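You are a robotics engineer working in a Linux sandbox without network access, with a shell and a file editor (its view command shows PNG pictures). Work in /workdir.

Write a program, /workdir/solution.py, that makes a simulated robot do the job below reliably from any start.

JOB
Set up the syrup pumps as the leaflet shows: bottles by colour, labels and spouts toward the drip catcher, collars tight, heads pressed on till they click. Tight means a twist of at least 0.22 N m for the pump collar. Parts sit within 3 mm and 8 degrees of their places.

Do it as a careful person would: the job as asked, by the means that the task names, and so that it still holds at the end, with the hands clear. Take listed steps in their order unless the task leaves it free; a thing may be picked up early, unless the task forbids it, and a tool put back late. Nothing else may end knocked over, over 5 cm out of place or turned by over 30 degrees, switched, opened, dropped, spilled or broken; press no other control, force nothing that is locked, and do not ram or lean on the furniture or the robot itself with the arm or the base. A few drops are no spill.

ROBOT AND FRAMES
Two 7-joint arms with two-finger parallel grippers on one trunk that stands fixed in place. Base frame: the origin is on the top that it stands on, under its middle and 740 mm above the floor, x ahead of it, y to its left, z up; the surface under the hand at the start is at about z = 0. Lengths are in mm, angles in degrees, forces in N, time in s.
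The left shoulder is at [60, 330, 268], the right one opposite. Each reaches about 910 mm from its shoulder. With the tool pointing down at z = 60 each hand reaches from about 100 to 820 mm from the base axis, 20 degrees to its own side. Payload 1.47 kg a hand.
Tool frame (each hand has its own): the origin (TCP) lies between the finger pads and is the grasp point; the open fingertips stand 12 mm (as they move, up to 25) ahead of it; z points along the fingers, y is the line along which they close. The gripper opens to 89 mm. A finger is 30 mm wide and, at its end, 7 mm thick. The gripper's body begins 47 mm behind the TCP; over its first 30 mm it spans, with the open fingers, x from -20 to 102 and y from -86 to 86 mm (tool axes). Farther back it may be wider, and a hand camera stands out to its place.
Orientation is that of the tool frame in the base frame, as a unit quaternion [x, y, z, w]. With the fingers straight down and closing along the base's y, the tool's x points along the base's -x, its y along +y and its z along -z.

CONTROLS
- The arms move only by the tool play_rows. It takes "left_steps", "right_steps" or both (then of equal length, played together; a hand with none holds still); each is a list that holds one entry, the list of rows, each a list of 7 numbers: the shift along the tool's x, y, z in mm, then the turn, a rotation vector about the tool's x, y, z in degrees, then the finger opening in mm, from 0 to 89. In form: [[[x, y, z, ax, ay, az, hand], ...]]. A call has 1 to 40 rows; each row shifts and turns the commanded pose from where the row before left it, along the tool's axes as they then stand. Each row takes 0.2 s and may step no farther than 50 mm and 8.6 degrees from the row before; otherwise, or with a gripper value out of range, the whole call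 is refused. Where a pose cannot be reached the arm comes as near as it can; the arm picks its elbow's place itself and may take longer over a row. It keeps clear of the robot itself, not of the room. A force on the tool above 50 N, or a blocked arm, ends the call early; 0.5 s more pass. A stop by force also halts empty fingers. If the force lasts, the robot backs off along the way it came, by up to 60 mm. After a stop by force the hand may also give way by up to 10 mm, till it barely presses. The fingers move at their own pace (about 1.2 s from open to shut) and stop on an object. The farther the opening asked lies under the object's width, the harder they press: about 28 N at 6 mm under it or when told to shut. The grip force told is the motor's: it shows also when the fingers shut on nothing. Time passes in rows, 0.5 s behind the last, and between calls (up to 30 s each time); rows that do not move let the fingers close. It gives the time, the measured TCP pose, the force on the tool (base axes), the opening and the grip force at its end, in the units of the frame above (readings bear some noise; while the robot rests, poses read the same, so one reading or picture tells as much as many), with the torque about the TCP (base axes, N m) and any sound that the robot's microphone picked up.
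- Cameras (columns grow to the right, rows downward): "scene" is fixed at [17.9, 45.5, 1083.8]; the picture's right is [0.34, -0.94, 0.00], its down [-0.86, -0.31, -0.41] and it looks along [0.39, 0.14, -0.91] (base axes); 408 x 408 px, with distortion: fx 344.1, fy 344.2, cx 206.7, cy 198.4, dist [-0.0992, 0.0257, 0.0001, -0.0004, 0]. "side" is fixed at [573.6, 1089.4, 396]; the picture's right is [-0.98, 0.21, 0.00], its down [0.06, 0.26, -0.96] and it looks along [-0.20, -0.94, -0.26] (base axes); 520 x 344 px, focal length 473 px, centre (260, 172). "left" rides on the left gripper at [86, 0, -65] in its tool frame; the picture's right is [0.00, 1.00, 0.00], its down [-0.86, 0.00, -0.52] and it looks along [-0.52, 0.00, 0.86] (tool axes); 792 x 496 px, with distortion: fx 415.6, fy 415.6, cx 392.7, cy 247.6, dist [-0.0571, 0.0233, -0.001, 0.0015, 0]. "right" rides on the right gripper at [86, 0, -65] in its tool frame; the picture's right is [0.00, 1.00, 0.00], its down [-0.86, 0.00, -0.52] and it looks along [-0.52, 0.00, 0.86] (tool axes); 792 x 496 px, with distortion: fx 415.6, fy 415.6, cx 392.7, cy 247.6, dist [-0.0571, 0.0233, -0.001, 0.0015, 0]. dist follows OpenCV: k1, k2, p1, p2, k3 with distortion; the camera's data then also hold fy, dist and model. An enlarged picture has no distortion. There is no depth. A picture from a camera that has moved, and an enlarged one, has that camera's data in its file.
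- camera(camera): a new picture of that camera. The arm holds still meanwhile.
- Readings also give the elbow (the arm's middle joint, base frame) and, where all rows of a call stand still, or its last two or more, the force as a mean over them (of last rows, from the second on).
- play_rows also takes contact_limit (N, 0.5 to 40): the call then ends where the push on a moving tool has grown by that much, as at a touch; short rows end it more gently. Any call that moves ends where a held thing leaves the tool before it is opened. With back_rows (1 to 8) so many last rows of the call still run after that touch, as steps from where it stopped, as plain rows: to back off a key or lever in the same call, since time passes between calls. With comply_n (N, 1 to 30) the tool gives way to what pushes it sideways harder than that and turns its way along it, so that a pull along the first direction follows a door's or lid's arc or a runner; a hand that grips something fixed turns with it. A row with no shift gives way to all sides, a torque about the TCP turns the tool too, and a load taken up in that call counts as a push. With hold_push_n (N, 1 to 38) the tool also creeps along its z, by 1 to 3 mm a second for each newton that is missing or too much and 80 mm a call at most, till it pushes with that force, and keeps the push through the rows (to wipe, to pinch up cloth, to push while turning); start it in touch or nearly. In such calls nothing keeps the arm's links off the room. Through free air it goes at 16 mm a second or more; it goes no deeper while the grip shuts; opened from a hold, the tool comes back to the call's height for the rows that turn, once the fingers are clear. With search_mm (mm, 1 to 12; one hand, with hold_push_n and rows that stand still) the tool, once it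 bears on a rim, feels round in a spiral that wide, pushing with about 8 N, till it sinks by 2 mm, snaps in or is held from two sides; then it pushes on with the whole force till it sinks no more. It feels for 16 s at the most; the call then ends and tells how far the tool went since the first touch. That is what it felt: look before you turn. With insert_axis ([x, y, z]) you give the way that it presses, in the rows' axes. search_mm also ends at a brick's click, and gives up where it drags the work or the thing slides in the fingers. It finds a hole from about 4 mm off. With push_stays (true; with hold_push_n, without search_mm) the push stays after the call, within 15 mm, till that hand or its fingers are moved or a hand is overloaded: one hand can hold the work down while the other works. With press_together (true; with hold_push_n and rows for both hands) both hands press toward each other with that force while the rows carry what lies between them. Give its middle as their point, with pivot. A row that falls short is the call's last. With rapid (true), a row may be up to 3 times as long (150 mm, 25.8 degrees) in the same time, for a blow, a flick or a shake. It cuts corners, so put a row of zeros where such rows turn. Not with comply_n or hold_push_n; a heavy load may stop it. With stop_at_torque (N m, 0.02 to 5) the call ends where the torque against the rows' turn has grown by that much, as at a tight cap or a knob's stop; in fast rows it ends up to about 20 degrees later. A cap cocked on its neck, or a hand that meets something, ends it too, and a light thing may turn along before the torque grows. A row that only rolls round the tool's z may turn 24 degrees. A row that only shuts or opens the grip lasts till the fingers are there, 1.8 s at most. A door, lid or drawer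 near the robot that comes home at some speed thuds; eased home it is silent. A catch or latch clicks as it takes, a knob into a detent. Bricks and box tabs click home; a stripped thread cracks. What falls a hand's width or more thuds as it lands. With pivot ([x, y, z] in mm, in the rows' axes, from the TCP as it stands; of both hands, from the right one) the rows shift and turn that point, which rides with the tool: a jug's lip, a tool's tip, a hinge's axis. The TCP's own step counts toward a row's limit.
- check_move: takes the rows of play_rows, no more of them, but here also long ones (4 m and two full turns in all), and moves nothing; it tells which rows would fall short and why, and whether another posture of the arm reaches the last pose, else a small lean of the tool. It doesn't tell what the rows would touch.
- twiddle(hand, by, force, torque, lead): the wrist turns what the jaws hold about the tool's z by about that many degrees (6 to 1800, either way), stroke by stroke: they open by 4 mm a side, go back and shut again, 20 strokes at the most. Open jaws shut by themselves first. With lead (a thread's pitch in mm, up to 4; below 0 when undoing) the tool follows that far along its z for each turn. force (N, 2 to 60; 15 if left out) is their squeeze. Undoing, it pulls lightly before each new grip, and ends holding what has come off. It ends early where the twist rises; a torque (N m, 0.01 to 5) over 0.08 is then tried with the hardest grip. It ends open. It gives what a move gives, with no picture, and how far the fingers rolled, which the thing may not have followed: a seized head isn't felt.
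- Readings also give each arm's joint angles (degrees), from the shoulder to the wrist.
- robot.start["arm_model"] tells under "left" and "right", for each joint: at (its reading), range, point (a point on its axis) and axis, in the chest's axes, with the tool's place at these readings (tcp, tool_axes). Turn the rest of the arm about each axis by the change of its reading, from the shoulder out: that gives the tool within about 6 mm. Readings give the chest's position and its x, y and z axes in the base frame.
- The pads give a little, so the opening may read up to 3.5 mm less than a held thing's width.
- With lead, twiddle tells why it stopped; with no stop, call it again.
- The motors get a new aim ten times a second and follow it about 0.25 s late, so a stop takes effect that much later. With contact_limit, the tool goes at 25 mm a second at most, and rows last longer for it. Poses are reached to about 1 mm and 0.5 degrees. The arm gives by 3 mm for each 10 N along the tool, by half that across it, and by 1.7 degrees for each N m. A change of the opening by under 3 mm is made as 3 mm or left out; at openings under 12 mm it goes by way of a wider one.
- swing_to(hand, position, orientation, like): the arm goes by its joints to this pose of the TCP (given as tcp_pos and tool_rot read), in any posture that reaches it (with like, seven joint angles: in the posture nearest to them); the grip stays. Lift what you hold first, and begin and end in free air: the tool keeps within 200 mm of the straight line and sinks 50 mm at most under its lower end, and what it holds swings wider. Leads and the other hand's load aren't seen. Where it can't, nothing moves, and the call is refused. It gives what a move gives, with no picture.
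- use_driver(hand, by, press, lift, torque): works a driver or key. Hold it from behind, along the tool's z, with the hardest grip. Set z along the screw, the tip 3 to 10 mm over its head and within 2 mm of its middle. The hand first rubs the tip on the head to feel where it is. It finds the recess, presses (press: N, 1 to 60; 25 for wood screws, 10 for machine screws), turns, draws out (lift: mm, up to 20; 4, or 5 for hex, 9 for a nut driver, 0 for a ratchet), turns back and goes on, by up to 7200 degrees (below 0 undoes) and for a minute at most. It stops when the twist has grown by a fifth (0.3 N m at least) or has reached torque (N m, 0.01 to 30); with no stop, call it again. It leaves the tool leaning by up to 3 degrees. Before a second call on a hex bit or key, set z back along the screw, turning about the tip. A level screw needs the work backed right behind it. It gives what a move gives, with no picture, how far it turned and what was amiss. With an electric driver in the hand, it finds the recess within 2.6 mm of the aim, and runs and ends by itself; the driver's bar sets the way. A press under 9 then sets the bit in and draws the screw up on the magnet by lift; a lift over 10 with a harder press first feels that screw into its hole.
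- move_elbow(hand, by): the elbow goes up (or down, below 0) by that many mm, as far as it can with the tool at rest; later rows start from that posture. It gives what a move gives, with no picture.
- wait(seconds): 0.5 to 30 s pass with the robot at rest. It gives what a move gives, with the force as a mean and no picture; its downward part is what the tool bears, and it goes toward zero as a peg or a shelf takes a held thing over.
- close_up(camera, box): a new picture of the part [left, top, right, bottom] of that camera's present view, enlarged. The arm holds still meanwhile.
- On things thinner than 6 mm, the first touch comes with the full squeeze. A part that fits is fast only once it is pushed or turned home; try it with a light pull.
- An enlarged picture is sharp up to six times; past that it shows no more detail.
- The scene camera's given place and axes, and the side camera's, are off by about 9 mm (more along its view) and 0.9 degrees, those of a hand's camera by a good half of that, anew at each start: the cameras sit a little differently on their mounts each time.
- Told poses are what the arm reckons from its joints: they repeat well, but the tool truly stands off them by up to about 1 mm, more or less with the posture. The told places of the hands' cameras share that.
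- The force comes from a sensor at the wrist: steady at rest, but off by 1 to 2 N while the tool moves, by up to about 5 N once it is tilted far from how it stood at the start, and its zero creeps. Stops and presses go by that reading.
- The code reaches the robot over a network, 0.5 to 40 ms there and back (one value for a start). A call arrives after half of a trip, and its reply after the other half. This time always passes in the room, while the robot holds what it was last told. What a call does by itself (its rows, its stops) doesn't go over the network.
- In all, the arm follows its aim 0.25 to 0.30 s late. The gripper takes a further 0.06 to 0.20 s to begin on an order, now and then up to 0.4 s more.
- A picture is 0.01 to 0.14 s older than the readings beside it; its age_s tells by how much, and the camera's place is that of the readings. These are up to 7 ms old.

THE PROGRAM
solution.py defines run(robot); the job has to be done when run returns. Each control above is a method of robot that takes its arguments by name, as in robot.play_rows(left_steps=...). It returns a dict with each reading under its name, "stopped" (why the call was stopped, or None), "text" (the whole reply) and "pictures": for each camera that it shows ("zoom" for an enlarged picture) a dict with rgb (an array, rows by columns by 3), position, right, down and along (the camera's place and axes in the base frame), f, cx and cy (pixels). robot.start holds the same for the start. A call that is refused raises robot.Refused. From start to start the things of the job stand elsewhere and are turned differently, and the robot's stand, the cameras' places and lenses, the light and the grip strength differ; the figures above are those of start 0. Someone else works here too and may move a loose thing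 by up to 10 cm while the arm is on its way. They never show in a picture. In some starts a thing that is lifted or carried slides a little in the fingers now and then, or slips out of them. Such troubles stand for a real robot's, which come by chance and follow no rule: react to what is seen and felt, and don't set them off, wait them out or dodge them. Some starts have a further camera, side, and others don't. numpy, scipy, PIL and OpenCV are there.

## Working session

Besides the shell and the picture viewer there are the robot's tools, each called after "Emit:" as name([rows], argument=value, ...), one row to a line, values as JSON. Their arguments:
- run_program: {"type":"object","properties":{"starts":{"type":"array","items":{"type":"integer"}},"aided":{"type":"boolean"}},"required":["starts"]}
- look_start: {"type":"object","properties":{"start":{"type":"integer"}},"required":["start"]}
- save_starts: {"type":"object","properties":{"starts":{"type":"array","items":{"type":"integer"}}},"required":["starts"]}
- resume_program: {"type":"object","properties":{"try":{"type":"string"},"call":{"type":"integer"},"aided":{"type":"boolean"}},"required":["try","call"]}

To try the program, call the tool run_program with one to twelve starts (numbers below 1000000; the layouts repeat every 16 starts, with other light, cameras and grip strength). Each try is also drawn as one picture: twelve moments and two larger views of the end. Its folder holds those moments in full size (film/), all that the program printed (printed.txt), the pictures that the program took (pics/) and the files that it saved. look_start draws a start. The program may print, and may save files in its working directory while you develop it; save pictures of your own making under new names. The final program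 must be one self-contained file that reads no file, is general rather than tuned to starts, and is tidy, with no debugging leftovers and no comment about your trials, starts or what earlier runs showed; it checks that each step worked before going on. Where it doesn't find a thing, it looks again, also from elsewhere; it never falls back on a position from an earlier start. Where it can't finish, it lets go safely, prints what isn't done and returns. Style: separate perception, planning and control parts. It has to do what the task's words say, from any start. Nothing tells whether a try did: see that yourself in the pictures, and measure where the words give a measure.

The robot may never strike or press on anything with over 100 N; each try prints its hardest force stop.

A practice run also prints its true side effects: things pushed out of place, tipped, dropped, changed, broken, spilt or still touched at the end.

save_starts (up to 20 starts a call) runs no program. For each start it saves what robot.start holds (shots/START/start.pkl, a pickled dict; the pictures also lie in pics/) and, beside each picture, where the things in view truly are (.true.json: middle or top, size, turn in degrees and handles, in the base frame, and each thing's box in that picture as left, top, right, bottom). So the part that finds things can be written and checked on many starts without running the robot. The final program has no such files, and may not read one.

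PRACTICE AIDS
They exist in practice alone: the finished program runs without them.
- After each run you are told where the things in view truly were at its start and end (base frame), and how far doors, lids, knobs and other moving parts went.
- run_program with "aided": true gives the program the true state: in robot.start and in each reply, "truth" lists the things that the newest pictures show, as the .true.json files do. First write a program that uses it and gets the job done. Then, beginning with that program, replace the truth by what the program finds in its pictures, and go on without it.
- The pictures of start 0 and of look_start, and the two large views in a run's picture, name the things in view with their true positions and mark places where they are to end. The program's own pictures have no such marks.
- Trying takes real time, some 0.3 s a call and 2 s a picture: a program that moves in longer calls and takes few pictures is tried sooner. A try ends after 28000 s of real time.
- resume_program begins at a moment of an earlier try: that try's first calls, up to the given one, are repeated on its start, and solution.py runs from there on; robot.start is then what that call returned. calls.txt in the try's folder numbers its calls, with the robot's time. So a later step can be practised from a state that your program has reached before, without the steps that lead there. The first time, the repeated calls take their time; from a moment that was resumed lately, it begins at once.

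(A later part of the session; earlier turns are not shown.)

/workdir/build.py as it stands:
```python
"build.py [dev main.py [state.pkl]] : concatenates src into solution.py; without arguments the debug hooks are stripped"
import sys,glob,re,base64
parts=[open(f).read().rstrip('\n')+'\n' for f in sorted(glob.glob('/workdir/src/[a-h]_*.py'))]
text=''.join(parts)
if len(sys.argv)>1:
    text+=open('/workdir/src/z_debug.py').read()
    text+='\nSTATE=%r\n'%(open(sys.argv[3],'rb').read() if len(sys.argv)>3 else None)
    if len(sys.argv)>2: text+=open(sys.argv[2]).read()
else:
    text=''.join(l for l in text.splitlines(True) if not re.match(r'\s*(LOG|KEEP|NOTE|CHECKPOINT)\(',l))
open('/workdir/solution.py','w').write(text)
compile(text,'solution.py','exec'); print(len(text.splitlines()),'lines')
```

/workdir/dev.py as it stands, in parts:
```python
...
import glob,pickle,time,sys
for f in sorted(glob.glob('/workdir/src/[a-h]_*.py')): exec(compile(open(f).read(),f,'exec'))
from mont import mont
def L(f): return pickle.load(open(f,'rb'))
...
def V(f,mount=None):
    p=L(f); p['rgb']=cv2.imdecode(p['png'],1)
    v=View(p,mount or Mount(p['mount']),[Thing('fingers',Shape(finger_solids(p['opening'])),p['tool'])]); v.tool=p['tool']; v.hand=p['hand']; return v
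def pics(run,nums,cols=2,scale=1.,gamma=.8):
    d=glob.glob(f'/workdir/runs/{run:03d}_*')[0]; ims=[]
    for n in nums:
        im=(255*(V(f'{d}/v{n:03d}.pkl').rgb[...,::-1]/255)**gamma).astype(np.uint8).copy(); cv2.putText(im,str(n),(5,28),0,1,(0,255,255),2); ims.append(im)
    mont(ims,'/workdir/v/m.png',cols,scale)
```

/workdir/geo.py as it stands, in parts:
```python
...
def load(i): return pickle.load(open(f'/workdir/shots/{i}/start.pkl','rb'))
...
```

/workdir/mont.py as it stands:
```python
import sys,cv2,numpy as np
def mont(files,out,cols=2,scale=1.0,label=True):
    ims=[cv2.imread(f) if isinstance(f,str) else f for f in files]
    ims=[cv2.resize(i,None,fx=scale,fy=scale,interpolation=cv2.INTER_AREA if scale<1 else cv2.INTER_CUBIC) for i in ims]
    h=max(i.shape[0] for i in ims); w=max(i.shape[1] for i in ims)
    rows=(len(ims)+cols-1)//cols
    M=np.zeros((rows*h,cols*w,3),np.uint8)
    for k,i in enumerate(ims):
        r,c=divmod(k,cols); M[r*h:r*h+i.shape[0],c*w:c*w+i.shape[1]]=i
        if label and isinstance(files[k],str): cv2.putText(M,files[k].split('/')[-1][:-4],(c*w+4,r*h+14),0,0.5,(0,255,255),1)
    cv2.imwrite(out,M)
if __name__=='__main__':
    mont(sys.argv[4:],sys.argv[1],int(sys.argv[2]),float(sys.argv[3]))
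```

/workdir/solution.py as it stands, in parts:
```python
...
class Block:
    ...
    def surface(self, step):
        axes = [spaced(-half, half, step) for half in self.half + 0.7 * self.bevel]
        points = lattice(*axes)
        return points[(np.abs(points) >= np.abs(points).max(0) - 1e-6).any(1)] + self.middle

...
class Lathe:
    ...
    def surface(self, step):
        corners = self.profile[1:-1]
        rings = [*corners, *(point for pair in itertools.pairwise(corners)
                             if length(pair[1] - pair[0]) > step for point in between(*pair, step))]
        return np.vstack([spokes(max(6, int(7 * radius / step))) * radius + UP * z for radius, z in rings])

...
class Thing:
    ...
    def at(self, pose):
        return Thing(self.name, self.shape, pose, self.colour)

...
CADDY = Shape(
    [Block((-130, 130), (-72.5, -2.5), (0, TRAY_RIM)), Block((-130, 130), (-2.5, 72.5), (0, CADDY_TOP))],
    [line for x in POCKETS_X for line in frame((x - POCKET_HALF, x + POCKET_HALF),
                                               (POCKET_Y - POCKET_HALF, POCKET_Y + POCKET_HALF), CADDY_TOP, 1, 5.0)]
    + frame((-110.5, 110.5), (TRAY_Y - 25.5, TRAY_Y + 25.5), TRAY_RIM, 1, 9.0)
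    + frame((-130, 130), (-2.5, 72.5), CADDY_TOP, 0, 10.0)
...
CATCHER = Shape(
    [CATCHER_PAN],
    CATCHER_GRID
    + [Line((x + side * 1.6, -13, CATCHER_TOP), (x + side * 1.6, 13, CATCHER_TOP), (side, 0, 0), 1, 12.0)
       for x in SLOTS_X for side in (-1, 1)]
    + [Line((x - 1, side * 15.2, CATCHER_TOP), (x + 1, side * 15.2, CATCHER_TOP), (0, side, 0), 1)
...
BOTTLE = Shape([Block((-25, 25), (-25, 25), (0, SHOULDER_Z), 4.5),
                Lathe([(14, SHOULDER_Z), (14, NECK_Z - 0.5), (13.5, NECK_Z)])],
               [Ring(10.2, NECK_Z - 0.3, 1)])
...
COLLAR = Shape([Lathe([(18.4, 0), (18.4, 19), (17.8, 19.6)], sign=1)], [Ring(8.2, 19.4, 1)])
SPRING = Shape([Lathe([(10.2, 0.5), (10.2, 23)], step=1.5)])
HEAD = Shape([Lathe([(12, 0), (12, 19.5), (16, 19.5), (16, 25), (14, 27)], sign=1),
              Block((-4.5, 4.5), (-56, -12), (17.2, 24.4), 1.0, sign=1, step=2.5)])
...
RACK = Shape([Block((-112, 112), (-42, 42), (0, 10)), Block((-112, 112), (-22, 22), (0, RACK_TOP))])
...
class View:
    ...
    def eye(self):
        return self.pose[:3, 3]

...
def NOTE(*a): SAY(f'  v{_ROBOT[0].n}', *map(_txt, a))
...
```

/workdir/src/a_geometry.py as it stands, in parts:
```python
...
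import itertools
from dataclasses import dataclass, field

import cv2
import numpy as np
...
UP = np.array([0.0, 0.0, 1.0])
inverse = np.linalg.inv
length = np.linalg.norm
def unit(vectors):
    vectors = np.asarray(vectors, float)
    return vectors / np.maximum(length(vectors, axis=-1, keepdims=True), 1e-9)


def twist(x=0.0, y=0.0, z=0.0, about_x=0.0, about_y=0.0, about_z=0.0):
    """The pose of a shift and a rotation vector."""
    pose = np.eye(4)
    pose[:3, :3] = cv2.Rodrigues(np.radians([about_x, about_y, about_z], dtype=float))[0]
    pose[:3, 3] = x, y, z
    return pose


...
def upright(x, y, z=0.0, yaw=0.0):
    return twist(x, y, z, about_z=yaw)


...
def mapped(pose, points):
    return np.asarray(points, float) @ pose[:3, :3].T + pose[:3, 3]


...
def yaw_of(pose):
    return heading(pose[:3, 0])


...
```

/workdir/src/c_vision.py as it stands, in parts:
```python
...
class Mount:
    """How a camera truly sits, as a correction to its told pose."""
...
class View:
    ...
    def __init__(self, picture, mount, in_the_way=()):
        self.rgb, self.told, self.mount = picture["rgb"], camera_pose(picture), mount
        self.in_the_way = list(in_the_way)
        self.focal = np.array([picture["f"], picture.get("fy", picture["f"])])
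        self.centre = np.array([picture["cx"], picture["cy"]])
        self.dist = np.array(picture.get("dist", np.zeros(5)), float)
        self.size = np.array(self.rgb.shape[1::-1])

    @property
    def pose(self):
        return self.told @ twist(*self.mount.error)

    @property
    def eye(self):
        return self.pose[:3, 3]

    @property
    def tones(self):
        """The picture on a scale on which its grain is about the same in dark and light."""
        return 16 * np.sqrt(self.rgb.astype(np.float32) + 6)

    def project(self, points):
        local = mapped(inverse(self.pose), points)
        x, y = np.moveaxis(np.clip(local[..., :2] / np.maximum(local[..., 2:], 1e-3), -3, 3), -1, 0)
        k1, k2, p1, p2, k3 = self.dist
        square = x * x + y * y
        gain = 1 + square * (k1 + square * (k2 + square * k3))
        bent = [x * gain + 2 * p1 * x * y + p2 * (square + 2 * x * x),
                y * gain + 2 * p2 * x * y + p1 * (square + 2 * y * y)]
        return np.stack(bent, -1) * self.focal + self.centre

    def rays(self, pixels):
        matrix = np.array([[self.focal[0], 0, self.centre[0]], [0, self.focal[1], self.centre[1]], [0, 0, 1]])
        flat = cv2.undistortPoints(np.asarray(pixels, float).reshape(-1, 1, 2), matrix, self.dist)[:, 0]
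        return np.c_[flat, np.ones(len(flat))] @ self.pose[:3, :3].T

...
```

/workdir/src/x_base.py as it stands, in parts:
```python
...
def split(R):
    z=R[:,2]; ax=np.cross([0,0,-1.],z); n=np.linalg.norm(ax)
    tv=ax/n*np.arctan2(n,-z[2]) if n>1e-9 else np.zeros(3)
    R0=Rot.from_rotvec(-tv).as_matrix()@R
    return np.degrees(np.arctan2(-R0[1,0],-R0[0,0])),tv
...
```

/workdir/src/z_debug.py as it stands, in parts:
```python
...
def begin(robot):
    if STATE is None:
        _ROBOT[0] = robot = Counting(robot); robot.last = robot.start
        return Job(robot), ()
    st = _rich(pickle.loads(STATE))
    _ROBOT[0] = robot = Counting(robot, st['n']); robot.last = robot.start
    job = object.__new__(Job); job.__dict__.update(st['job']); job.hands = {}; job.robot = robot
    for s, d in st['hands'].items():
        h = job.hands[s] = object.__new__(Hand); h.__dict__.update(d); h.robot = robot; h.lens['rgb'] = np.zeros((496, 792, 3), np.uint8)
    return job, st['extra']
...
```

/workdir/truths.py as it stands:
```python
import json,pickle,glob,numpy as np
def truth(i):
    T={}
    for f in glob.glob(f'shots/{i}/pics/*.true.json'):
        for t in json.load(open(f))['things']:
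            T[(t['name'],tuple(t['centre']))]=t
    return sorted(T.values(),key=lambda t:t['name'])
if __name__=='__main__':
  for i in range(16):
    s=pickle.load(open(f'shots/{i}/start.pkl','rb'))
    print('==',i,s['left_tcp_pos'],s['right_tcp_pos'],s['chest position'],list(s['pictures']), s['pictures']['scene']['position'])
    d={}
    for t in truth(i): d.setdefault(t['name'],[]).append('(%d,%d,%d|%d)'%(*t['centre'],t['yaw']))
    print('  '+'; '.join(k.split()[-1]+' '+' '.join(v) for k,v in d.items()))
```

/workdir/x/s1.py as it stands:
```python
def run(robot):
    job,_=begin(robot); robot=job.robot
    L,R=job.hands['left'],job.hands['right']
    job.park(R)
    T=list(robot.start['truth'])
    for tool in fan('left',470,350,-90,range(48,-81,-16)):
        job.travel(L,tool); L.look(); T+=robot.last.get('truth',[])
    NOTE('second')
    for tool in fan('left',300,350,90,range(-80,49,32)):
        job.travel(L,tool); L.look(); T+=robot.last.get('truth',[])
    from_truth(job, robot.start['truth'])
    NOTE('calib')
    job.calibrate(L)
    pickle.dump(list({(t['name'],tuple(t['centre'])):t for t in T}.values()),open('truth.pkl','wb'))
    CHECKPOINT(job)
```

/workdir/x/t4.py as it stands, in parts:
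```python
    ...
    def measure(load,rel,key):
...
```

Emit:
run_program(starts=[0,13], aided=true)

```text
start 0: the program crashed; ended at 0 s after 0 calls; force stops 0; side effects: none; picture: runs/018_start0/film.png
truly, at the start (base frame, mm): syrup caddy middle [282.0, 255.0, 17.0], turned -29.0 degrees; drip catcher middle [350.0, -138.0, 9.0], turned -109.0 degrees; syrup bottle middle [450.0, 520.0, 64.0], turned 22.0 degrees; pump body middle [703.0, 416.0, 99.0], turned -158.0 degrees; pump spring middle [469.0, 153.0, 12.0], turned 165.0 degrees; syrup bottle middle [547.0, 492.0, 64.0], turned -101.0 degrees; pump body middle [642.0, 392.0, 99.0], turned -158.0 degrees; pump spring middle [380.0, 71.0, 12.0], turned 176.0 degrees; syrup bottle middle [325.0, 447.0, 64.0], turned -58.0 degrees; pump body middle [582.0, 368.0, 99.0], turned -158.0 degrees; pump spring middle [202.0, 125.0, 12.0], turned 64.0 degrees; pump collar middle [119.0, 165.0, 10.0], turned 163.0 degrees; pump collar middle [157.0, 84.0, 10.0], turned 109.0 degrees; pump collar middle [171.0, -63.0, 10.0], turned 52.0 degrees; pump head middle [290.0, 27.0, 14.0], turned -122.0 degrees; pump head middle [234.0, -92.0, 14.0], turned 136.0 degrees
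truly, at the end (base frame, mm): syrup caddy middle [282.0, 255.0, 17.0], turned -29.0 degrees; drip catcher middle [350.0, -138.0, 9.0], turned -109.0 degrees; syrup bottle middle [450.0, 520.0, 64.0], turned 22.0 degrees; pump body middle [703.0, 416.0, 99.0], turned -158.0 degrees; pump spring middle [469.0, 153.0, 12.0], turned 165.0 degrees; syrup bottle middle [547.0, 492.0, 64.0], turned -101.0 degrees; pump body middle [642.0, 392.0, 99.0], turned -158.0 degrees; pump spring middle [380.0, 71.0, 12.0], turned 176.0 degrees; syrup bottle middle [325.0, 447.0, 64.0], turned -58.0 degrees; pump body middle [582.0, 368.0, 99.0], turned -158.0 degrees; pump spring middle [202.0, 125.0, 12.0], turned 64.0 degrees; pump collar middle [119.0, 165.0, 10.0], turned 163.0 degrees; pump collar middle [157.0, 84.0, 10.0], turned 109.0 degrees; pump collar middle [171.0, -63.0, 10.0], turned 52.0 degrees; pump head middle [290.0, 27.0, 14.0], turned -122.0 degrees; pump head middle [234.0, -92.0, 14.0], turned 136.0 degrees
Traceback (most recent call last):
  File "solution.py", line 1216, in run
    job,_=begin(robot); robot=job.robot
                              ^^^^^^^^^
AttributeError: 'Job' object has no attribute 'robot'

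start 13: the program crashed; ended at 0 s after 0 calls; force stops 0; side effects: none; picture: runs/018_start13/film.png
truly, at the start (base frame, mm): syrup caddy middle [471.0, 135.0, 17.0], turned 41.0 degrees; drip catcher middle [345.0, -163.0, 9.0], turned -103.0 degrees; syrup bottle middle [643.0, 487.0, 64.0], turned 46.0 degrees; pump body middle [726.0, 341.0, 99.0], turned -136.0 degrees; pump spring middle [185.0, -124.0, 12.0], turned -36.0 degrees; syrup bottle middle [827.0, 395.0, 64.0], turned 137.0 degrees; pump body middle [679.0, 296.0, 99.0], turned -136.0 degrees; pump spring middle [166.0, 220.0, 12.0], turned -89.0 degrees; syrup bottle middle [443.0, 535.0, 64.0], turned 19.0 degrees; pump body middle [632.0, 250.0, 99.0], turned -136.0 degrees; pump spring middle [128.0, 26.0, 12.0], turned -130.0 degrees; pump collar middle [168.0, 58.0, 10.0], turned 137.0 degrees; pump collar middle [226.0, 131.0, 10.0], turned -17.0 degrees; pump collar middle [82.0, 88.0, 10.0], turned 65.0 degrees; pump head middle [294.0, 8.0, 14.0], turned 12.0 degrees; pump head middle [257.0, -56.0, 14.0], turned -125.0 degrees
truly, at the end (base frame, mm): syrup caddy middle [471.0, 135.0, 17.0], turned 41.0 degrees; drip catcher middle [345.0, -163.0, 9.0], turned -103.0 degrees; syrup bottle middle [643.0, 487.0, 64.0], turned 46.0 degrees; pump body middle [726.0, 341.0, 99.0], turned -136.0 degrees; pump spring middle [185.0, -124.0, 12.0], turned -36.0 degrees; syrup bottle middle [827.0, 395.0, 64.0], turned 137.0 degrees; pump body middle [679.0, 296.0, 99.0], turned -136.0 degrees; pump spring middle [166.0, 220.0, 12.0], turned -89.0 degrees; syrup bottle middle [443.0, 535.0, 64.0], turned 19.0 degrees; pump body middle [632.0, 250.0, 99.0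], turned -136.0 degrees; pump spring middle [128.0, 26.0, 12.0], turned -130.0 degrees; pump collar middle [168.0, 58.0, 10.0], turned 137.0 degrees; pump collar middle [226.0, 131.0, 10.0], turned -17.0 degrees; pump collar middle [82.0, 88.0, 10.0], turned 65.0 degrees; pump head middle [294.0, 8.0, 14.0], turned 12.0 degrees; pump head middle [257.0, -56.0, 14.0], turned -125.0 degrees
Traceback (most recent call last):
  File "solution.py", line 1216, in run
    job,_=begin(robot); robot=job.robot
                              ^^^^^^^^^
AttributeError: 'Job' object has no attribute 'robot'
```

```bash
cd /workdir; ls runs | tail -2; grep -v route runs/019*/log.txt | cut -c1-150; python3 -c "
from dev import *
import os
ns=sorted(int(f[-7:-4]) for f in glob.glob('runs/019*/v*.pkl'))
pics(19,ns,cols=5,scale=.4)"
```

```text
018_start0
018_start13grep: runs/019*/log.txt: No such file or directory
Traceback (most recent call last):
  File "<string>", line 5, in <module>
    pics(19,ns,cols=5,scale=.4)
    ~~~~^^^^^^^^^^^^^^^^^^^^^^^
  File "/workdir/dev.py", line 19, in pics
    d=glob.glob(f'/workdir/runs/{run:03d}_*')[0]; ims=[]
      ~~~~~~~~~~~~~~~~~~~~~~~~~~~~~~~~~~~~~~~^^^
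IndexError: list index out of range
```

View /workdir/v/m.png

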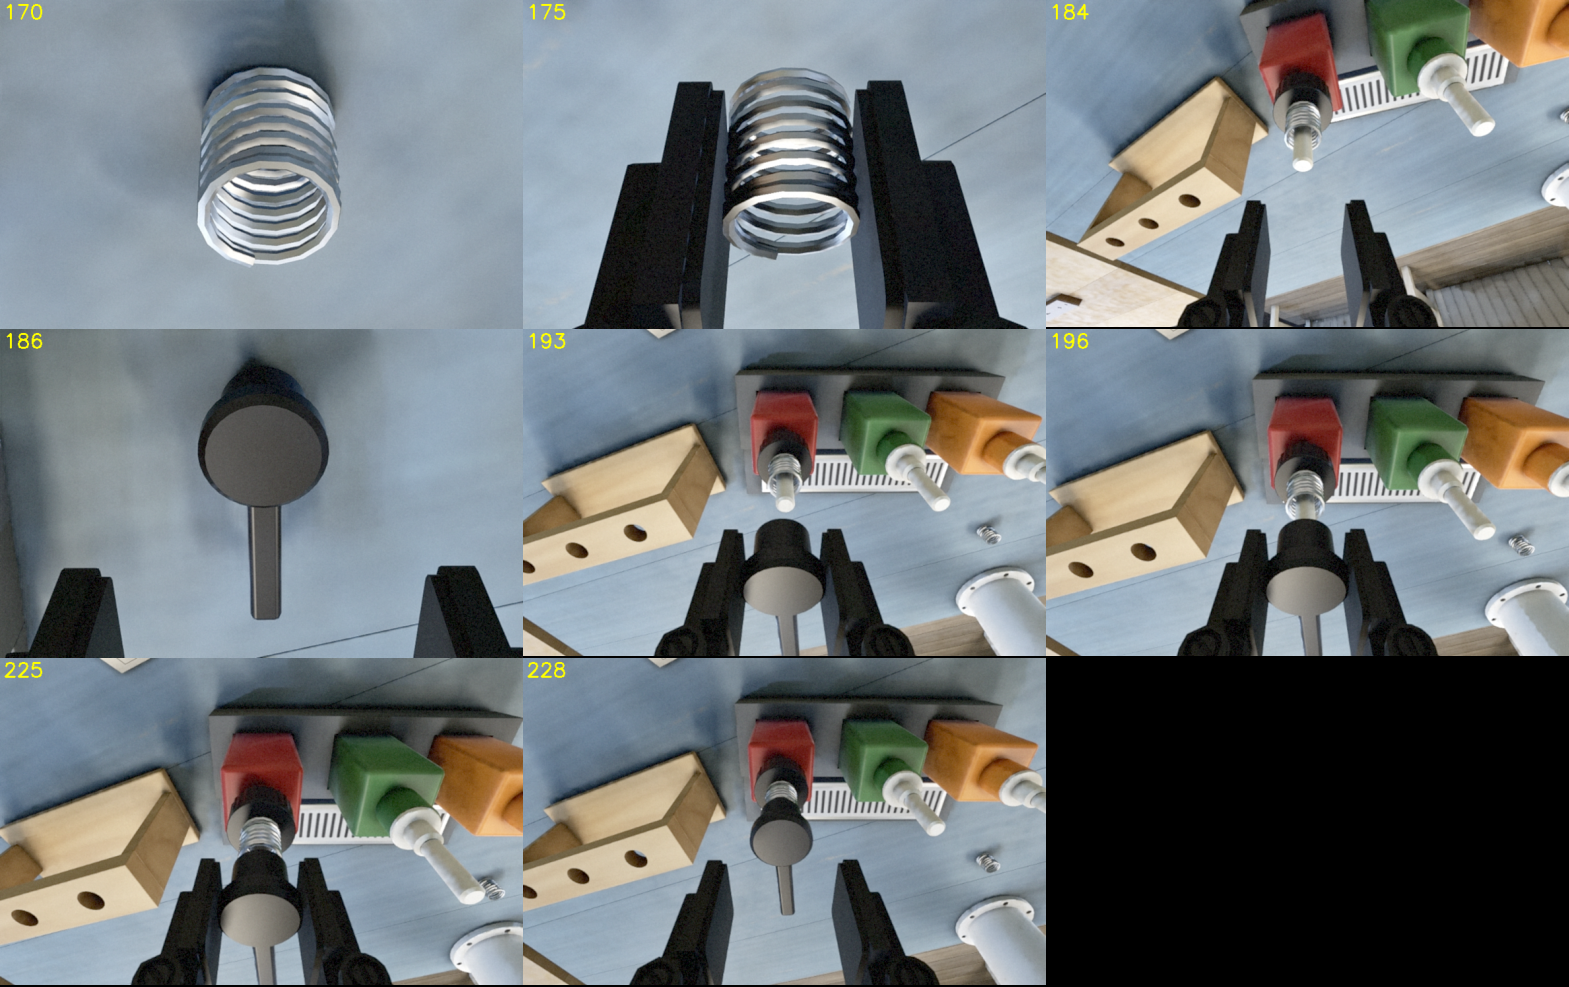

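```bash
cd /workdir && sed -i 's/        return Job(robot), ()/        job = Job(robot); job.robot = robot\n        return job, ()/' src/z_debug.py && python3 build.py dev x/s1.py; python3 -m pyflakes --version 2>&1 | tail -1
cat > fake.py <<'EOF'
"smoke test: runs solution.py on a kinematic stand-in with the start's pictures"
import sys,pickle,runpy,os,numpy as np
from scipy.spatial.transform import Rotation as Ro
from truths import truth
i=int(sys.argv[1]); S=pickle.load(open(f'shots/{i}/start.pkl','rb')); S['truth']=truth(i)
class Robot:
    class Refused(Exception): pass
    start=S
    def __init__(s): s.r={k:v for k,v in S.items() if k not in('pictures',)}; s.r['stopped']=None; s.cam={}
    def T(s,h,r=None):
        r=r or s.r; T=np.eye(4); T[:3,:3]=Ro.from_quat(r[h+'_tool_rot']).as_matrix(); T[:3,3]=r[h+'_tcp_pos']; return T
    def play_rows(s,**k):
        h='left' if 'left_steps' in k else 'right'; T=s.T(h)
        for row in k[h+'_steps'][0]:
            assert np.linalg.norm(row[:3])<=50 and np.linalg.norm(row[3:6])<=8.6,row
            D=np.eye(4); D[:3,:3]=Ro.from_rotvec(row[3:6],degrees=True).as_matrix(); D[:3,3]=row[:3]; T=T@D
        s.r=dict(s.r); s.r.update({h+'_tcp_pos':T[:3,3].round(1).tolist(),h+'_tool_rot':Ro.from_matrix(T[:3,:3]).as_quat().tolist(),h+'_opening':row[6]})
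        s.r[h+'_joint angles']=[0]*6+[(G['roll_of'](h,T)-180)*(1 if h=='left' else -1)]
        return s.r
    def check_move(s,**k): return dict(text='every row is in reach')
    def wait(s,**k): return s.r
    def camera(s,camera,key=None):
        p=dict(S['pictures'][camera]); M=s.T(camera)@np.linalg.inv(s.T(camera,S))
        p['position']=M[:3,:3]@p['position']+M[:3,3]
        for k in('right','down','along'): p[k]=M[:3,:3]@p[k]
        return dict(pictures={key or camera:p},truth=S['truth'])
    def close_up(s,camera,box): return s.camera(camera,'zoom')
os.makedirs('/tmp/fake',exist_ok=True); os.chdir('/tmp/fake'); G=runpy.run_path('/workdir/solution.py'); G['run'](Robot())
EOF
python3 fake.py 13 2>&1 | tail -5; grep -c . /tmp/fake/log.txt; grep route /tmp/fake/log.txt | tr -d '\n'
```

```text
1230 lines
python3.13: No module named pyflakes
49
  v0 route 22.00 8  v1 route 22.00 21  v2 route 22.00 5  v3 route 22.00 41  v6 route 22.00 4  v8 route 22.00 4  v10 route 22.00 4  v12 route 22.00 4  v14 route 22.00 4  v16 route 22.00 4  v18 route 22.00 4  v20 route 22.00 4  v22 route 22.00 24  v24 route 22.00 5  v26 route 22.00 5  v28 route 22.00 5  v30 route 22.00 5  v32 route 22.00 17  v34 route 22.00 9  v36 route 22.00 9  v38 route 22.00 9  v40 route 22.00 9
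```

Emit:
run_program(starts=[13,0,9,2], aided=true)

```text
start 13: the program ran to its end; ended at 59 s after 42 calls; force stops 0; side effects: none; picture: runs/019_start13/film.png
truly, at the start (base frame, mm): syrup caddy middle [471.0, 135.0, 17.0], turned 41.0 degrees; drip catcher middle [345.0, -163.0, 9.0], turned -103.0 degrees; syrup bottle middle [643.0, 487.0, 64.0], turned 46.0 degrees; pump body middle [726.0, 341.0, 99.0], turned -136.0 degrees; pump spring middle [185.0, -124.0, 12.0], turned -36.0 degrees; syrup bottle middle [827.0, 395.0, 64.0], turned 137.0 degrees; pump body middle [679.0, 296.0, 99.0], turned -136.0 degrees; pump spring middle [166.0, 220.0, 12.0], turned -89.0 degrees; syrup bottle middle [443.0, 535.0, 64.0], turned 19.0 degrees; pump body middle [632.0, 250.0, 99.0], turned -136.0 degrees; pump spring middle [128.0, 26.0, 12.0], turned -130.0 degrees; pump collar middle [168.0, 58.0, 10.0], turned 137.0 degrees; pump collar middle [226.0, 131.0, 10.0], turned -17.0 degrees; pump collar middle [82.0, 88.0, 10.0], turned 65.0 degrees; pump head middle [294.0, 8.0, 14.0], turned 12.0 degrees; pump head middle [257.0, -56.0, 14.0], turned -125.0 degrees
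truly, at the end (base frame, mm): syrup caddy middle [471.0, 135.0, 17.0], turned 41.0 degrees; drip catcher middle [345.0, -163.0, 9.0], turned -103.0 degrees; syrup bottle middle [643.0, 487.0, 64.0], turned 46.0 degrees; pump body middle [726.0, 341.0, 99.0], turned -136.0 degrees; pump spring middle [185.0, -124.0, 12.0], turned -36.0 degrees; syrup bottle middle [827.0, 395.0, 64.0], turned 137.0 degrees; pump body middle [679.0, 296.0, 99.0], turned -136.0 degrees; pump spring middle [166.0, 220.0, 12.0], turned -89.0 degrees; syrup bottle middle [443.0, 535.0, 64.0], turned 19.0 degrees; pump body middle [632.0, 250.0, 99.0], turned -136.0 degrees; pump spring middle [128.0, 26.0, 12.0], turned -130.0 degrees; pump collar middle [168.0, 58.0, 10.0], turned 137.0 degrees; pump collar middle [226.0, 131.0, 10.0], turned -17.0 degrees; pump collar middle [82.0, 88.0, 10.0], turned 65.0 degrees; pump head middle [294.0, 8.0, 14.0], turned 12.0 degrees; pump head middle [257.0, -56.0, 14.0], turned -125.0 degrees

start 0: the program ran to its end; ended at 54 s after 43 calls; force stops 0; side effects: none; picture: runs/019_start0/film.png
truly, at the start (base frame, mm): syrup caddy middle [282.0, 255.0, 17.0], turned -29.0 degrees; drip catcher middle [350.0, -138.0, 9.0], turned -109.0 degrees; syrup bottle middle [450.0, 520.0, 64.0], turned 22.0 degrees; pump body middle [703.0, 416.0, 99.0], turned -158.0 degrees; pump spring middle [469.0, 153.0, 12.0], turned 165.0 degrees; syrup bottle middle [547.0, 492.0, 64.0], turned -101.0 degrees; pump body middle [642.0, 392.0, 99.0], turned -158.0 degrees; pump spring middle [380.0, 71.0, 12.0], turned 176.0 degrees; syrup bottle middle [325.0, 447.0, 64.0], turned -58.0 degrees; pump body middle [582.0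, 368.0, 99.0], turned -158.0 degrees; pump spring middle [202.0, 125.0, 12.0], turned 64.0 degrees; pump collar middle [119.0, 165.0, 10.0], turned 163.0 degrees; pump collar middle [157.0, 84.0, 10.0], turned 109.0 degrees; pump collar middle [171.0, -63.0, 10.0], turned 52.0 degrees; pump head middle [290.0, 27.0, 14.0], turned -122.0 degrees; pump head middle [234.0, -92.0, 14.0], turned 136.0 degrees
truly, at the end (base frame, mm): syrup caddy middle [282.0, 255.0, 17.0], turned -29.0 degrees; drip catcher middle [350.0, -138.0, 9.0], turned -109.0 degrees; syrup bottle middle [450.0, 520.0, 64.0], turned 22.0 degrees; pump body middle [703.0, 416.0, 99.0], turned -158.0 degrees; pump spring middle [469.0, 153.0, 12.0], turned 165.0 degrees; syrup bottle middle [547.0, 492.0, 64.0], turned -101.0 degrees; pump body middle [642.0, 392.0, 99.0], turned -158.0 degrees; pump spring middle [380.0, 71.0, 12.0], turned 176.0 degrees; syrup bottle middle [325.0, 447.0, 64.0], turned -58.0 degrees; pump body middle [582.0, 368.0, 99.0], turned -158.0 degrees; pump spring middle [202.0, 125.0, 12.0], turned 64.0 degrees; pump collar middle [119.0, 165.0, 10.0], turned 163.0 degrees; pump collar middle [157.0, 84.0, 10.0], turned 109.0 degrees; pump collar middle [171.0, -63.0, 10.0], turned 52.0 degrees; pump head middle [290.0, 27.0, 14.0], turned -122.0 degrees; pump head middle [234.0, -92.0, 14.0], turned 136.0 degrees

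start 9: the program ran to its end; ended at 56 s after 43 calls; force stops 0; side effects: none; picture: runs/019_start9/film.png
truly, at the start (base frame, mm): syrup caddy middle [287.0, 170.0, 17.0], turned -56.0 degrees; drip catcher middle [384.0, -267.0, 9.0], turned 168.0 degrees; syrup bottle middle [507.0, 401.0, 64.0], turned -10.0 degrees; pump body middle [708.0, 338.0, 99.0], turned -163.0 degrees; pump spring middle [434.0, 198.0, 12.0], turned -123.0 degrees; syrup bottle middle [465.0, 580.0, 64.0], turned 84.0 degrees; pump body middle [645.0, 320.0, 99.0], turned -163.0 degrees; pump spring middle [111.0, -73.0, 12.0], turned 123.0 degrees; syrup bottle middle [378.0, 411.0, 64.0], turned 130.0 degrees; pump body middle [583.0, 301.0, 99.0], turned -163.0 degrees; pump spring middle [68.0, 42.0, 12.0], turned -94.0 degrees; pump collar middle [219.0, 48.0, 10.0], turned -30.0 degrees; pump collar middle [88.0, 159.0, 10.0], turned -118.0 degrees; pump collar middle [116.0, -176.0, 10.0], turned 125.0 degrees; pump head middle [404.0, -11.0, 14.0], turned -164.0 degrees; pump head middle [271.0, -87.0, 14.0], turned 8.0 degrees
truly, at the end (base frame, mm): syrup caddy middle [287.0, 170.0, 17.0], turned -56.0 degrees; drip catcher middle [384.0, -267.0, 9.0], turned 168.0 degrees; syrup bottle middle [507.0, 401.0, 64.0], turned -10.0 degrees; pump body middle [708.0, 338.0, 99.0], turned -163.0 degrees; pump spring middle [434.0, 198.0, 12.0], turned -123.0 degrees; syrup bottle middle [465.0, 580.0, 64.0], turned 84.0 degrees; pump body middle [645.0, 320.0, 99.0], turned -163.0 degrees; pump spring middle [111.0, -73.0, 12.0], turned 123.0 degrees; syrup bottle middle [378.0, 411.0, 64.0], turned 130.0 degrees; pump body middle [583.0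, 301.0, 99.0], turned -163.0 degrees; pump spring middle [68.0, 42.0, 12.0], turned -94.0 degrees; pump collar middle [219.0, 48.0, 10.0], turned -30.0 degrees; pump collar middle [88.0, 159.0, 10.0], turned -118.0 degrees; pump collar middle [116.0, -176.0, 10.0], turned 125.0 degrees; pump head middle [404.0, -11.0, 14.0], turned -164.0 degrees; pump head middle [271.0, -87.0, 14.0], turned 8.0 degrees

start 2: the program ran to its end; ended at 52 s after 41 calls; force stops 0; side effects: none; picture: runs/019_start2/film.png
truly, at the start (base frame, mm): syrup caddy middle [219.0, 241.0, 17.0], turned -123.0 degrees; drip catcher middle [255.0, -184.0, 9.0], turned -135.0 degrees; syrup bottle middle [380.0, 426.0, 64.0], turned -163.0 degrees; pump body middle [690.0, 282.0, 99.0], turned -149.0 degrees; pump spring middle [397.0, 0.0, 12.0], turned -7.0 degrees; syrup bottle middle [288.0, 499.0, 64.0], turned -95.0 degrees; pump body middle [634.0, 249.0, 99.0], turned -149.0 degrees; pump spring middle [129.0, 70.0, 12.0], turned -123.0 degrees; syrup bottle middle [393.0, 135.0, 64.0], turned -131.0 degrees; pump body middle [578.0, 216.0, 99.0], turned -149.0 degrees; pump spring middle [317.0, 16.0, 12.0], turned 115.0 degrees; pump collar middle [345.0, 67.0, 10.0], turned 28.0 degrees; pump collar middle [103.0, 7.0, 10.0], turned 37.0 degrees; pump collar middle [58.0, -113.0, 10.0], turned -155.0 degrees; pump head middle [249.0, -76.0, 14.0], turned -112.0 degrees; pump head middle [154.0, -106.0, 14.0], turned -130.0 degrees
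truly, at the end (base frame, mm): syrup caddy middle [219.0, 241.0, 17.0], turned -123.0 degrees; drip catcher middle [255.0, -184.0, 9.0], turned -135.0 degrees; syrup bottle middle [380.0, 426.0, 64.0], turned -163.0 degrees; pump body middle [690.0, 282.0, 99.0], turned -149.0 degrees; pump spring middle [397.0, 0.0, 12.0], turned -7.0 degrees; syrup bottle middle [288.0, 499.0, 64.0], turned -95.0 degrees; pump body middle [634.0, 249.0, 99.0], turned -149.0 degrees; pump spring middle [129.0, 70.0, 12.0], turned -123.0 degrees; syrup bottle middle [393.0, 135.0, 64.0], turned -131.0 degrees; pump body middle [578.0, 216.0, 99.0], turned -149.0 degrees; pump spring middle [317.0, 16.0, 12.0], turned 115.0 degrees; pump collar middle [345.0, 67.0, 10.0], turned 28.0 degrees; pump collar middle [103.0, 7.0, 10.0], turned 37.0 degrees; pump collar middle [58.0, -113.0, 10.0], turned -155.0 degrees; pump head middle [249.0, -76.0, 14.0], turned -112.0 degrees; pump head middle [154.0, -106.0, 14.0], turned -130.0 degrees
```

```bash
cd /workdir; grep -h -E "calibrated|reach|stopp" runs/019*/log.txt | cut -c1-250; sed -i "s/    d=glob.glob(f'\/workdir\/runs\/{run:03d}_\*')\[0\]; ims=\[\]/    d=RUN(run); ims=[]/" dev.py; cat >> dev.py <<'EOF'

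def RUN(run): return glob.glob(f'/workdir/runs/{run:03d}_*')[0] if isinstance(run,int) else f'/workdir/runs/{run[0]:03d}_start{run[1]}'
def nums(run): return sorted(int(f.split('/v')[-1][:-4]) for f in glob.glob(RUN(run)+'/v*.pkl'))
EOF
python3 -c "
from dev import *
pics((19,13),nums((19,13)),cols=5,scale=.4)"
```

```text
  v43 calibrated [-1.37 -0.83  4.48  0.36 -0.45 -0.47] [[281.92 254.16  -0.87] yaw -28.90 tilt 0.0 share 0.92 n 1810]
  v42 calibrated [-0.94  3.67 -7.06  0.34  0.21 -0.91] [[471.92 135.11  -0.7 ] yaw 41.09 tilt 0.0 share 0.96 n 1487]
  v41 calibrated [ 1.43  1.81 -0.18 -0.44  0.14 -0.23] [[219.77 240.79  -0.63] yaw -123.18 tilt 0.0 share 0.95 n 1455]
  v43 calibrated [ 3.   -3.09 -9.39 -0.16  0.33  0.  ] [[287.09 169.4   -0.97] yaw -56.05 tilt 0.0 share 0.93 n 1210]
```

View /workdir/v/m.png

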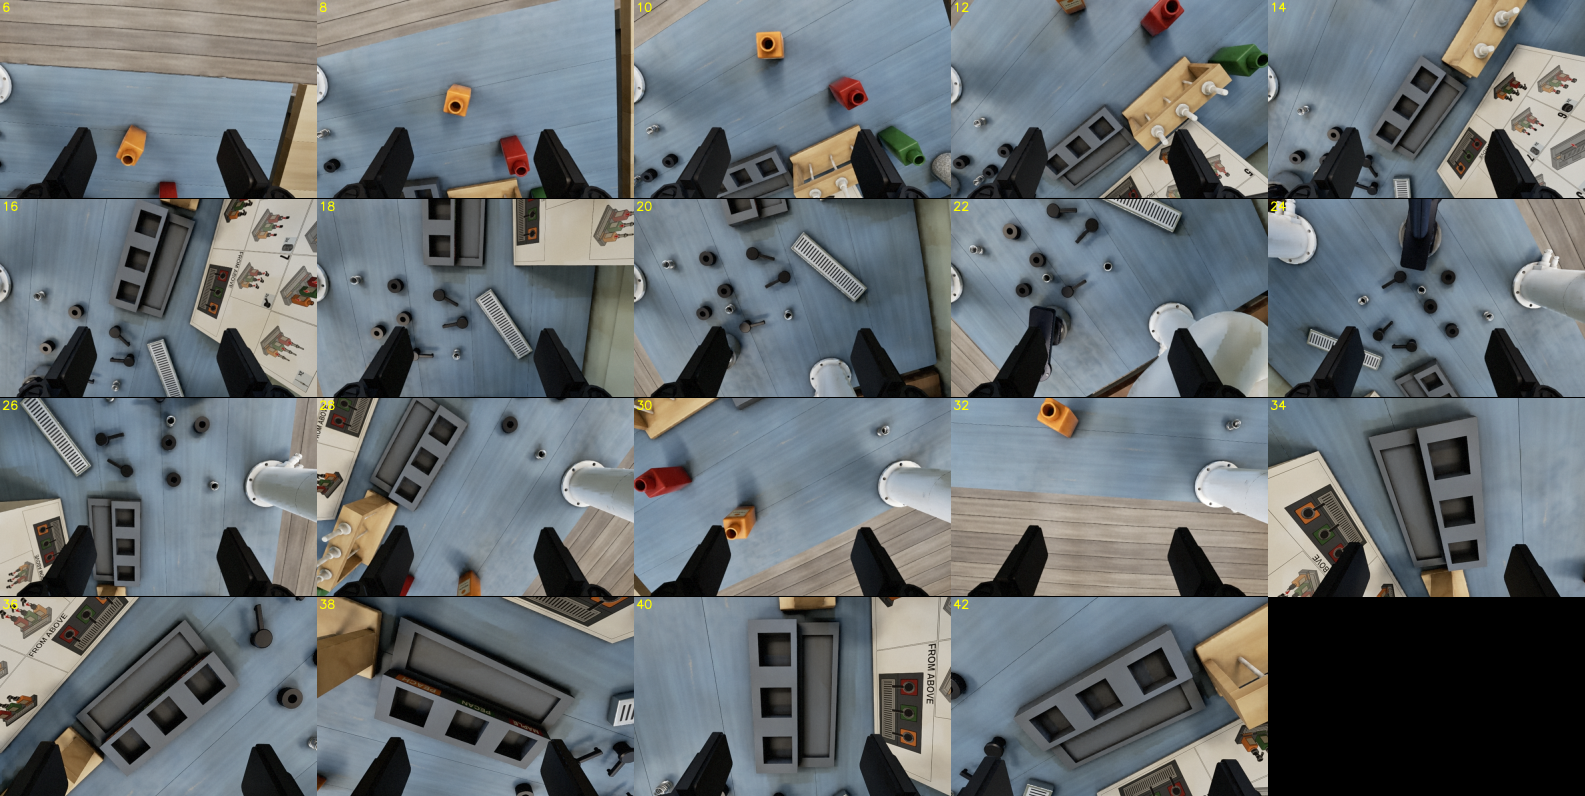

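```bash
cd /workdir
cat > src/d_chart.py <<'EOF'


# =============================================================================
# Perception: searching the table
# =============================================================================

TABLE_LOW, TABLE_HIGH = np.array([-180.0, -500.0]), np.array([1020.0, 820.0])


class Chart:
    """The table seen from above: a level grid on which pictures are laid. Columns run along x, rows along y."""

    def __init__(self, views, step, low=TABLE_LOW, high=TABLE_HIGH):
        self.views, self.step, self.low = views, step, np.asarray(low, float)
        self.size = tuple(int(count) for count in (np.asarray(high) - low) / step)

    def places(self, cells):
        """The level places of cells given as (column, row)."""
        return self.low + np.asarray(cells, float) * self.step

    def layers(self, z):
        """Each view laid on the level z, and the cells that it shows."""
        to_world = np.array([[self.step, 0, self.low[0]], [0, self.step, self.low[1]], [0, 0, z], [0, 0, 1]])
        for view in self.views:
            tones, free = view.straightened
            warp = view.matrix @ inverse(view.pose)[:3] @ to_world
            blur = 0.4 * self.step * view.focal[0] / (view.eye[2] - z)
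            laid = [cv2.warpPerspective(image, warp, self.size, flags=cv2.INTER_LINEAR | cv2.WARP_INVERSE_MAP)
                    for image in (cv2.GaussianBlur(tones, None, blur), free)]
            yield laid[0], cv2.erode(laid[1], np.ones((5, 5), np.uint8))

    def mean(self, z, measure):
        """The mean over the views of a measure of each layer; it counts less where few views show the cell."""
        total, count = 0.0, 0.3
        for tones, shown in self.layers(z):
            total, count = total + measure(tones) * shown, count + shown.astype(np.float32)
        return total / count

    def search(self, outline, z, yaws, most):
        """The poses, best first, at which edges on the level z run like those of the outline."""
        field = self.mean(z, edge_directions)
        best, turns = np.full(field.shape, -1.0, np.float32), np.zeros(field.shape)
        half = int(length(outline[:, :2], axis=1).max() / self.step) + 4
        for yaw in yaws:
            points, normals = (outline[:, first:first + 3] @ twist(about_z=yaw)[:3, :3].T for first in (0, 3))
            kernel = np.zeros((2 * half + 1,) * 2, complex)
            columns, rows = np.rint(points[:, :2] / self.step + half).astype(int).T
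            np.add.at(kernel, (rows, columns), (normals[:, 0] + 1j * normals[:, 1]) ** 2 / len(points))
            score = sum(cv2.filter2D(part(field).astype(np.float32), -1, ndimage.gaussian_filter(part(kernel), 0.6))
                        for part in (np.real, np.imag))
            turns[score > best] = yaw
            best = np.maximum(best, score)
        rows, columns = np.nonzero((best == ndimage.maximum_filter(best, int(30 / self.step))) & (best > 0.12))
        order = np.argsort(-best[rows, columns])[:most]
        NOTE("peaks", best[rows, columns][order])
        return [upright(*self.places((column, row)), 0, turns[row, column])
                for row, column in zip(rows[order], columns[order])]


def edge_directions(tones):
    """Complex numbers with twice the angle of each edge's normal; their size is near 1 on a clear edge."""
    slopes = cv2.Scharr(tones, -1, 1, 0, scale=1 / 16) + 1j * cv2.Scharr(tones, -1, 0, 1, scale=1 / 16)
    return np.mean(slopes ** 2, axis=2) / (np.mean(np.abs(slopes) ** 2, axis=2) + 9.0 ** 2)


def top_outline(shape, z):
    """The edge samples that lie about on the level z, as seen from above."""
    edges = shape.edges(UP * 5000)
    edges = edges[np.abs(edges[:, 2] - z) < 4]
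    edges[:, 3:6] = unit(edges[:, 3:6] * [1, 1, 0])
    return edges
EOF
python3 - <<'EOF'
s=open('/workdir/src/c_vision.py').read()
s=s.replace('''    @property
    def tones(self):''','''    @property
    def matrix(self):
        return np.array([[self.focal[0], 0, self.centre[0]], [0, self.focal[1], self.centre[1]], [0, 0, 1]])

    @cached_property
    def tones(self):''')
s=s.replace('''        matrix = np.array([[self.focal[0], 0, self.centre[0]], [0, self.focal[1], self.centre[1]], [0, 0, 1]])
        flat = cv2.undistortPoints(np.asarray(pixels, float).reshape(-1, 1, 2), matrix, self.dist)[:, 0]''','''        flat = cv2.undistortPoints(np.asarray(pixels, float).reshape(-1, 1, 2), self.matrix, self.dist)[:, 0]''')
s=s.replace('''    def project(self, points):''','''    @cached_property
    def straightened(self):
        """The tones without the lens's distortion, and a mask of the pixels that nothing known covers."""
        free = np.ones(self.rgb.shape[:2], np.uint8)
        for thing in self.in_the_way:
            for solid in thing.shape.solids:
                points = mapped(thing.pose, solid.surface(6.0))
                points = points[mapped(inverse(self.pose), points)[:, 2] > 20]
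                if len(points):
                    cv2.fillConvexPoly(free, cv2.convexHull(self.project(points).astype(np.int32)), 0)
        free = cv2.erode(free, np.ones((25, 25), np.uint8))
        return [cv2.undistort(image, self.matrix, self.dist) for image in (self.tones, free)]

    def project(self, points):''')
open('/workdir/src/c_vision.py','w').write(s)
s=open('/workdir/src/a_geometry.py').read()
s=s.replace("from dataclasses import dataclass, field\n","from dataclasses import dataclass, field\nfrom functools import cached_property\n")
open('/workdir/src/a_geometry.py','w').write(s)
s=open('/workdir/dev.py').read()
s=s.replace("for f in sorted(","def NOTE(*a): print(*[x.round(2) if hasattr(x,'round') else x for x in a])\nfor f in sorted(",1)
open('/workdir/dev.py','w').write(s)
EOF
cat > x/d1.py <<'EOF'
import sys; sys.path.insert(0,'/workdir')
from dev import *
np.set_printoptions(precision=2,suppress=True,linewidth=200)
ims=[]
for st in (13,0,9,2):
    run=(19,st); ns=nums(run); d=RUN(run)
    txt=[l for l in open(d+'/log.txt') if 'calibrated' in l][0]; err=np.array(txt.split('[')[1].split(']')[0].split(),float)
    m=Mount(); views=[V(f'{d}/v{n:03d}.pkl',m) for n in ns[:14]]
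    T=L(d+'/truth.pkl')
    def tr(n): return [(t['centre'][:2],t['yaw']) for t in T if n in t['name']]
    t0=time.time()
    print('==',st)
    c=Chart(views,4.0).search(top_outline(CADDY,34),34,range(0,360,3),3); print('caddy',[(p[:2,3],yaw_of(p).round()) for p in c],tr('caddy'),round(time.time()-t0,1))
    m.error=err
    for name,shape,z,step,yaws,most in (('catcher',CATCHER,16.6,2.5,range(0,180,3),2),('rack',RACK,128,4,range(0,180,3),2),('bottle',BOTTLE,127,1.5,[0],5),('collar',COLLAR,19.4,1.5,[0],6),('head',HEAD,25,2,range(0,360,10),6),('spring',SPRING,21,1.5,[0],8)):
        t0=time.time(); c=Chart(views,step).search(top_outline(shape,z),z,yaws,most); print(name,' '.join('%d,%d/%d'%(*p[:2,3],yaw_of(p)) for p in c),round(time.time()-t0,1))
    ch=Chart(views,2.0); im=np.dstack([ch.mean(0,lambda t:t[...,k]) for k in (2,1,0)]); ims.append(np.clip(im,0,255).astype(np.uint8).transpose(1,0,2)[::-1,::-1])
mont(ims,'/workdir/v/m.png',4,.6)
EOF
python3 x/d1.py
```

```text
== 13
peaks [0.64 0.62 0.38]
caddy [(array([472., 136.]), np.float64(42.0)), (array([428., 184.]), np.float64(-138.0)), (array([408.,  80.]), np.float64(42.0))] [([471.0, 135.0], 41.0)] 0.9
peaks [0.69 0.29]
catcher 347,-162/78 497,105/42 1.9
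peaks [0.48 0.42]
rack 680,296/45 520,140/45 0.9
peaks [0.73 0.69 0.6  0.45 0.38]
bottle 444,535/0 643,487/0 828,397/0 787,95/0 634,250/0 0.7
peaks [0.72 0.71 0.71 0.35 0.32 0.32]
collar 228,130/0 84,86/0 169,58/0 292,26/0 276,-68/0 945,353/0 0.7
peaks [0.61 0.57 0.54 0.33 0.32 0.32]
head 292,28/10 276,-70/-130 106,-34/40 714,392/-59 936,362/-149 170,56/-30 1.5
peaks [0.55 0.53 0.51 0.48 0.45 0.42 0.4  0.38]
spring 877,40/0 127,25/0 187,-126/0 85,86/0 165,218/0 228,130/0 171,56/0 943,359/0 0.7
== 0
peaks [0.59 0.57 0.34]
caddy [(array([284., 252.]), np.float64(-30.0)), (array([316., 312.]), np.float64(150.0)), (array([356., 212.]), np.float64(-30.0))] [([282.0, 255.0], -29.0)] 0.9
peaks [0.66 0.23]
catcher 350,-140/72 267,215/150 2.0
peaks [0.48 0.38]
rack 644,392/21 508,-256/45 0.9
peaks [0.76 0.71 0.69 0.42 0.36]
bottle 325,446/0 547,491/0 450,520/0 741,131/0 642,392/0 0.7
peaks [0.75 0.72 0.69 0.34 0.34 0.34]
collar 118,164/0 156,83/0 171,-63/0 220,-107/0 309,14/0 201,-270/0 0.7
peaks [0.62 0.58 0.53 0.32 0.31 0.29]
head 308,16/-120 220,-108/140 202,-266/180 560,56/-50 508,-20/160 650,162/140 1.5
peaks [0.5  0.49 0.48 0.46 0.43 0.4  0.38 0.34]
spring 120,164/0 469,151/0 381,70/0 817,85/0 157,83/0 199,124/0 172,-63/0 219,-114/0 0.7
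== 9
peaks [0.6  0.58 0.35]
caddy [(array([284., 168.]), np.float64(-57.0)), (array([340., 204.]), np.float64(123.0)), (array([332.,  96.]), np.float64(-57.0))] [([287.0, 170.0], -56.0)] 0.9
peaks [0.65 0.23]
catcher 385,-267/168 850,670/135 2.0
peaks [0.41 0.4 ]
rack 488,-284/45 644,320/18 0.9
peaks [0.74 0.72 0.7  0.42 0.38]
bottle 507,401/0 378,410/0 465,580/0 583,301/0 646,319/0 0.8
peaks [0.75 0.73 0.69 0.35 0.33 0.33]
collar 88,158/0 219,47/0 115,-176/0 268,-66/0 411,-30/0 195,-144/0 0.7
peaks [0.62 0.6  0.6  0.36 0.33 0.32]
head 268,-68/10 194,-146/-149 410,-30/-160 578,-254/-40 568,40/-59 506,-26/150 1.5
peaks [0.57 0.5  0.48 0.45 0.41 0.35 0.35 0.32]
spring 67,40/0 109,-72/0 90,158/0 435,197/0 219,46/0 115,-176/0 193,-153/0 840,23/0 0.7
== 2
peaks [0.55 0.52 0.32]
caddy [(array([224., 244.]), np.float64(-123.0)), (array([280., 208.]), np.float64(57.0)), (array([176., 172.]), np.float64(-123.0))] [([219.0, 241.0], -123.0)] 0.9
peaks [0.68 0.23]
catcher 255,-185/45 190,260/57 1.9
peaks [0.5  0.37]
rack 632,248/29 660,264/29 0.9
peaks [0.74 0.73 0.72 0.42 0.4 ]
bottle 393,134/0 288,499/0 381,425/0 636,248/0 637,-41/0 0.7
peaks [0.67 0.58 0.46 0.32 0.29 0.29]
collar 58,-113/0 345,65/0 103,7/0 318,14/0 268,-83/0 286,-152/0 0.7
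peaks [0.6  0.55 0.54 0.33 0.32 0.31]
head 268,-84/-109 132,-156/-40 170,-118/-130 456,-96/-59 394,-164/150 570,-262/110 1.4
peaks [0.56 0.55 0.51 0.44 0.31 0.31 0.3  0.29]
spring 318,14/0 397,-2/0 129,68/0 60,-113/0 690,-101/0 597,-330/0 417,-147/0 346,65/0 0.7
```

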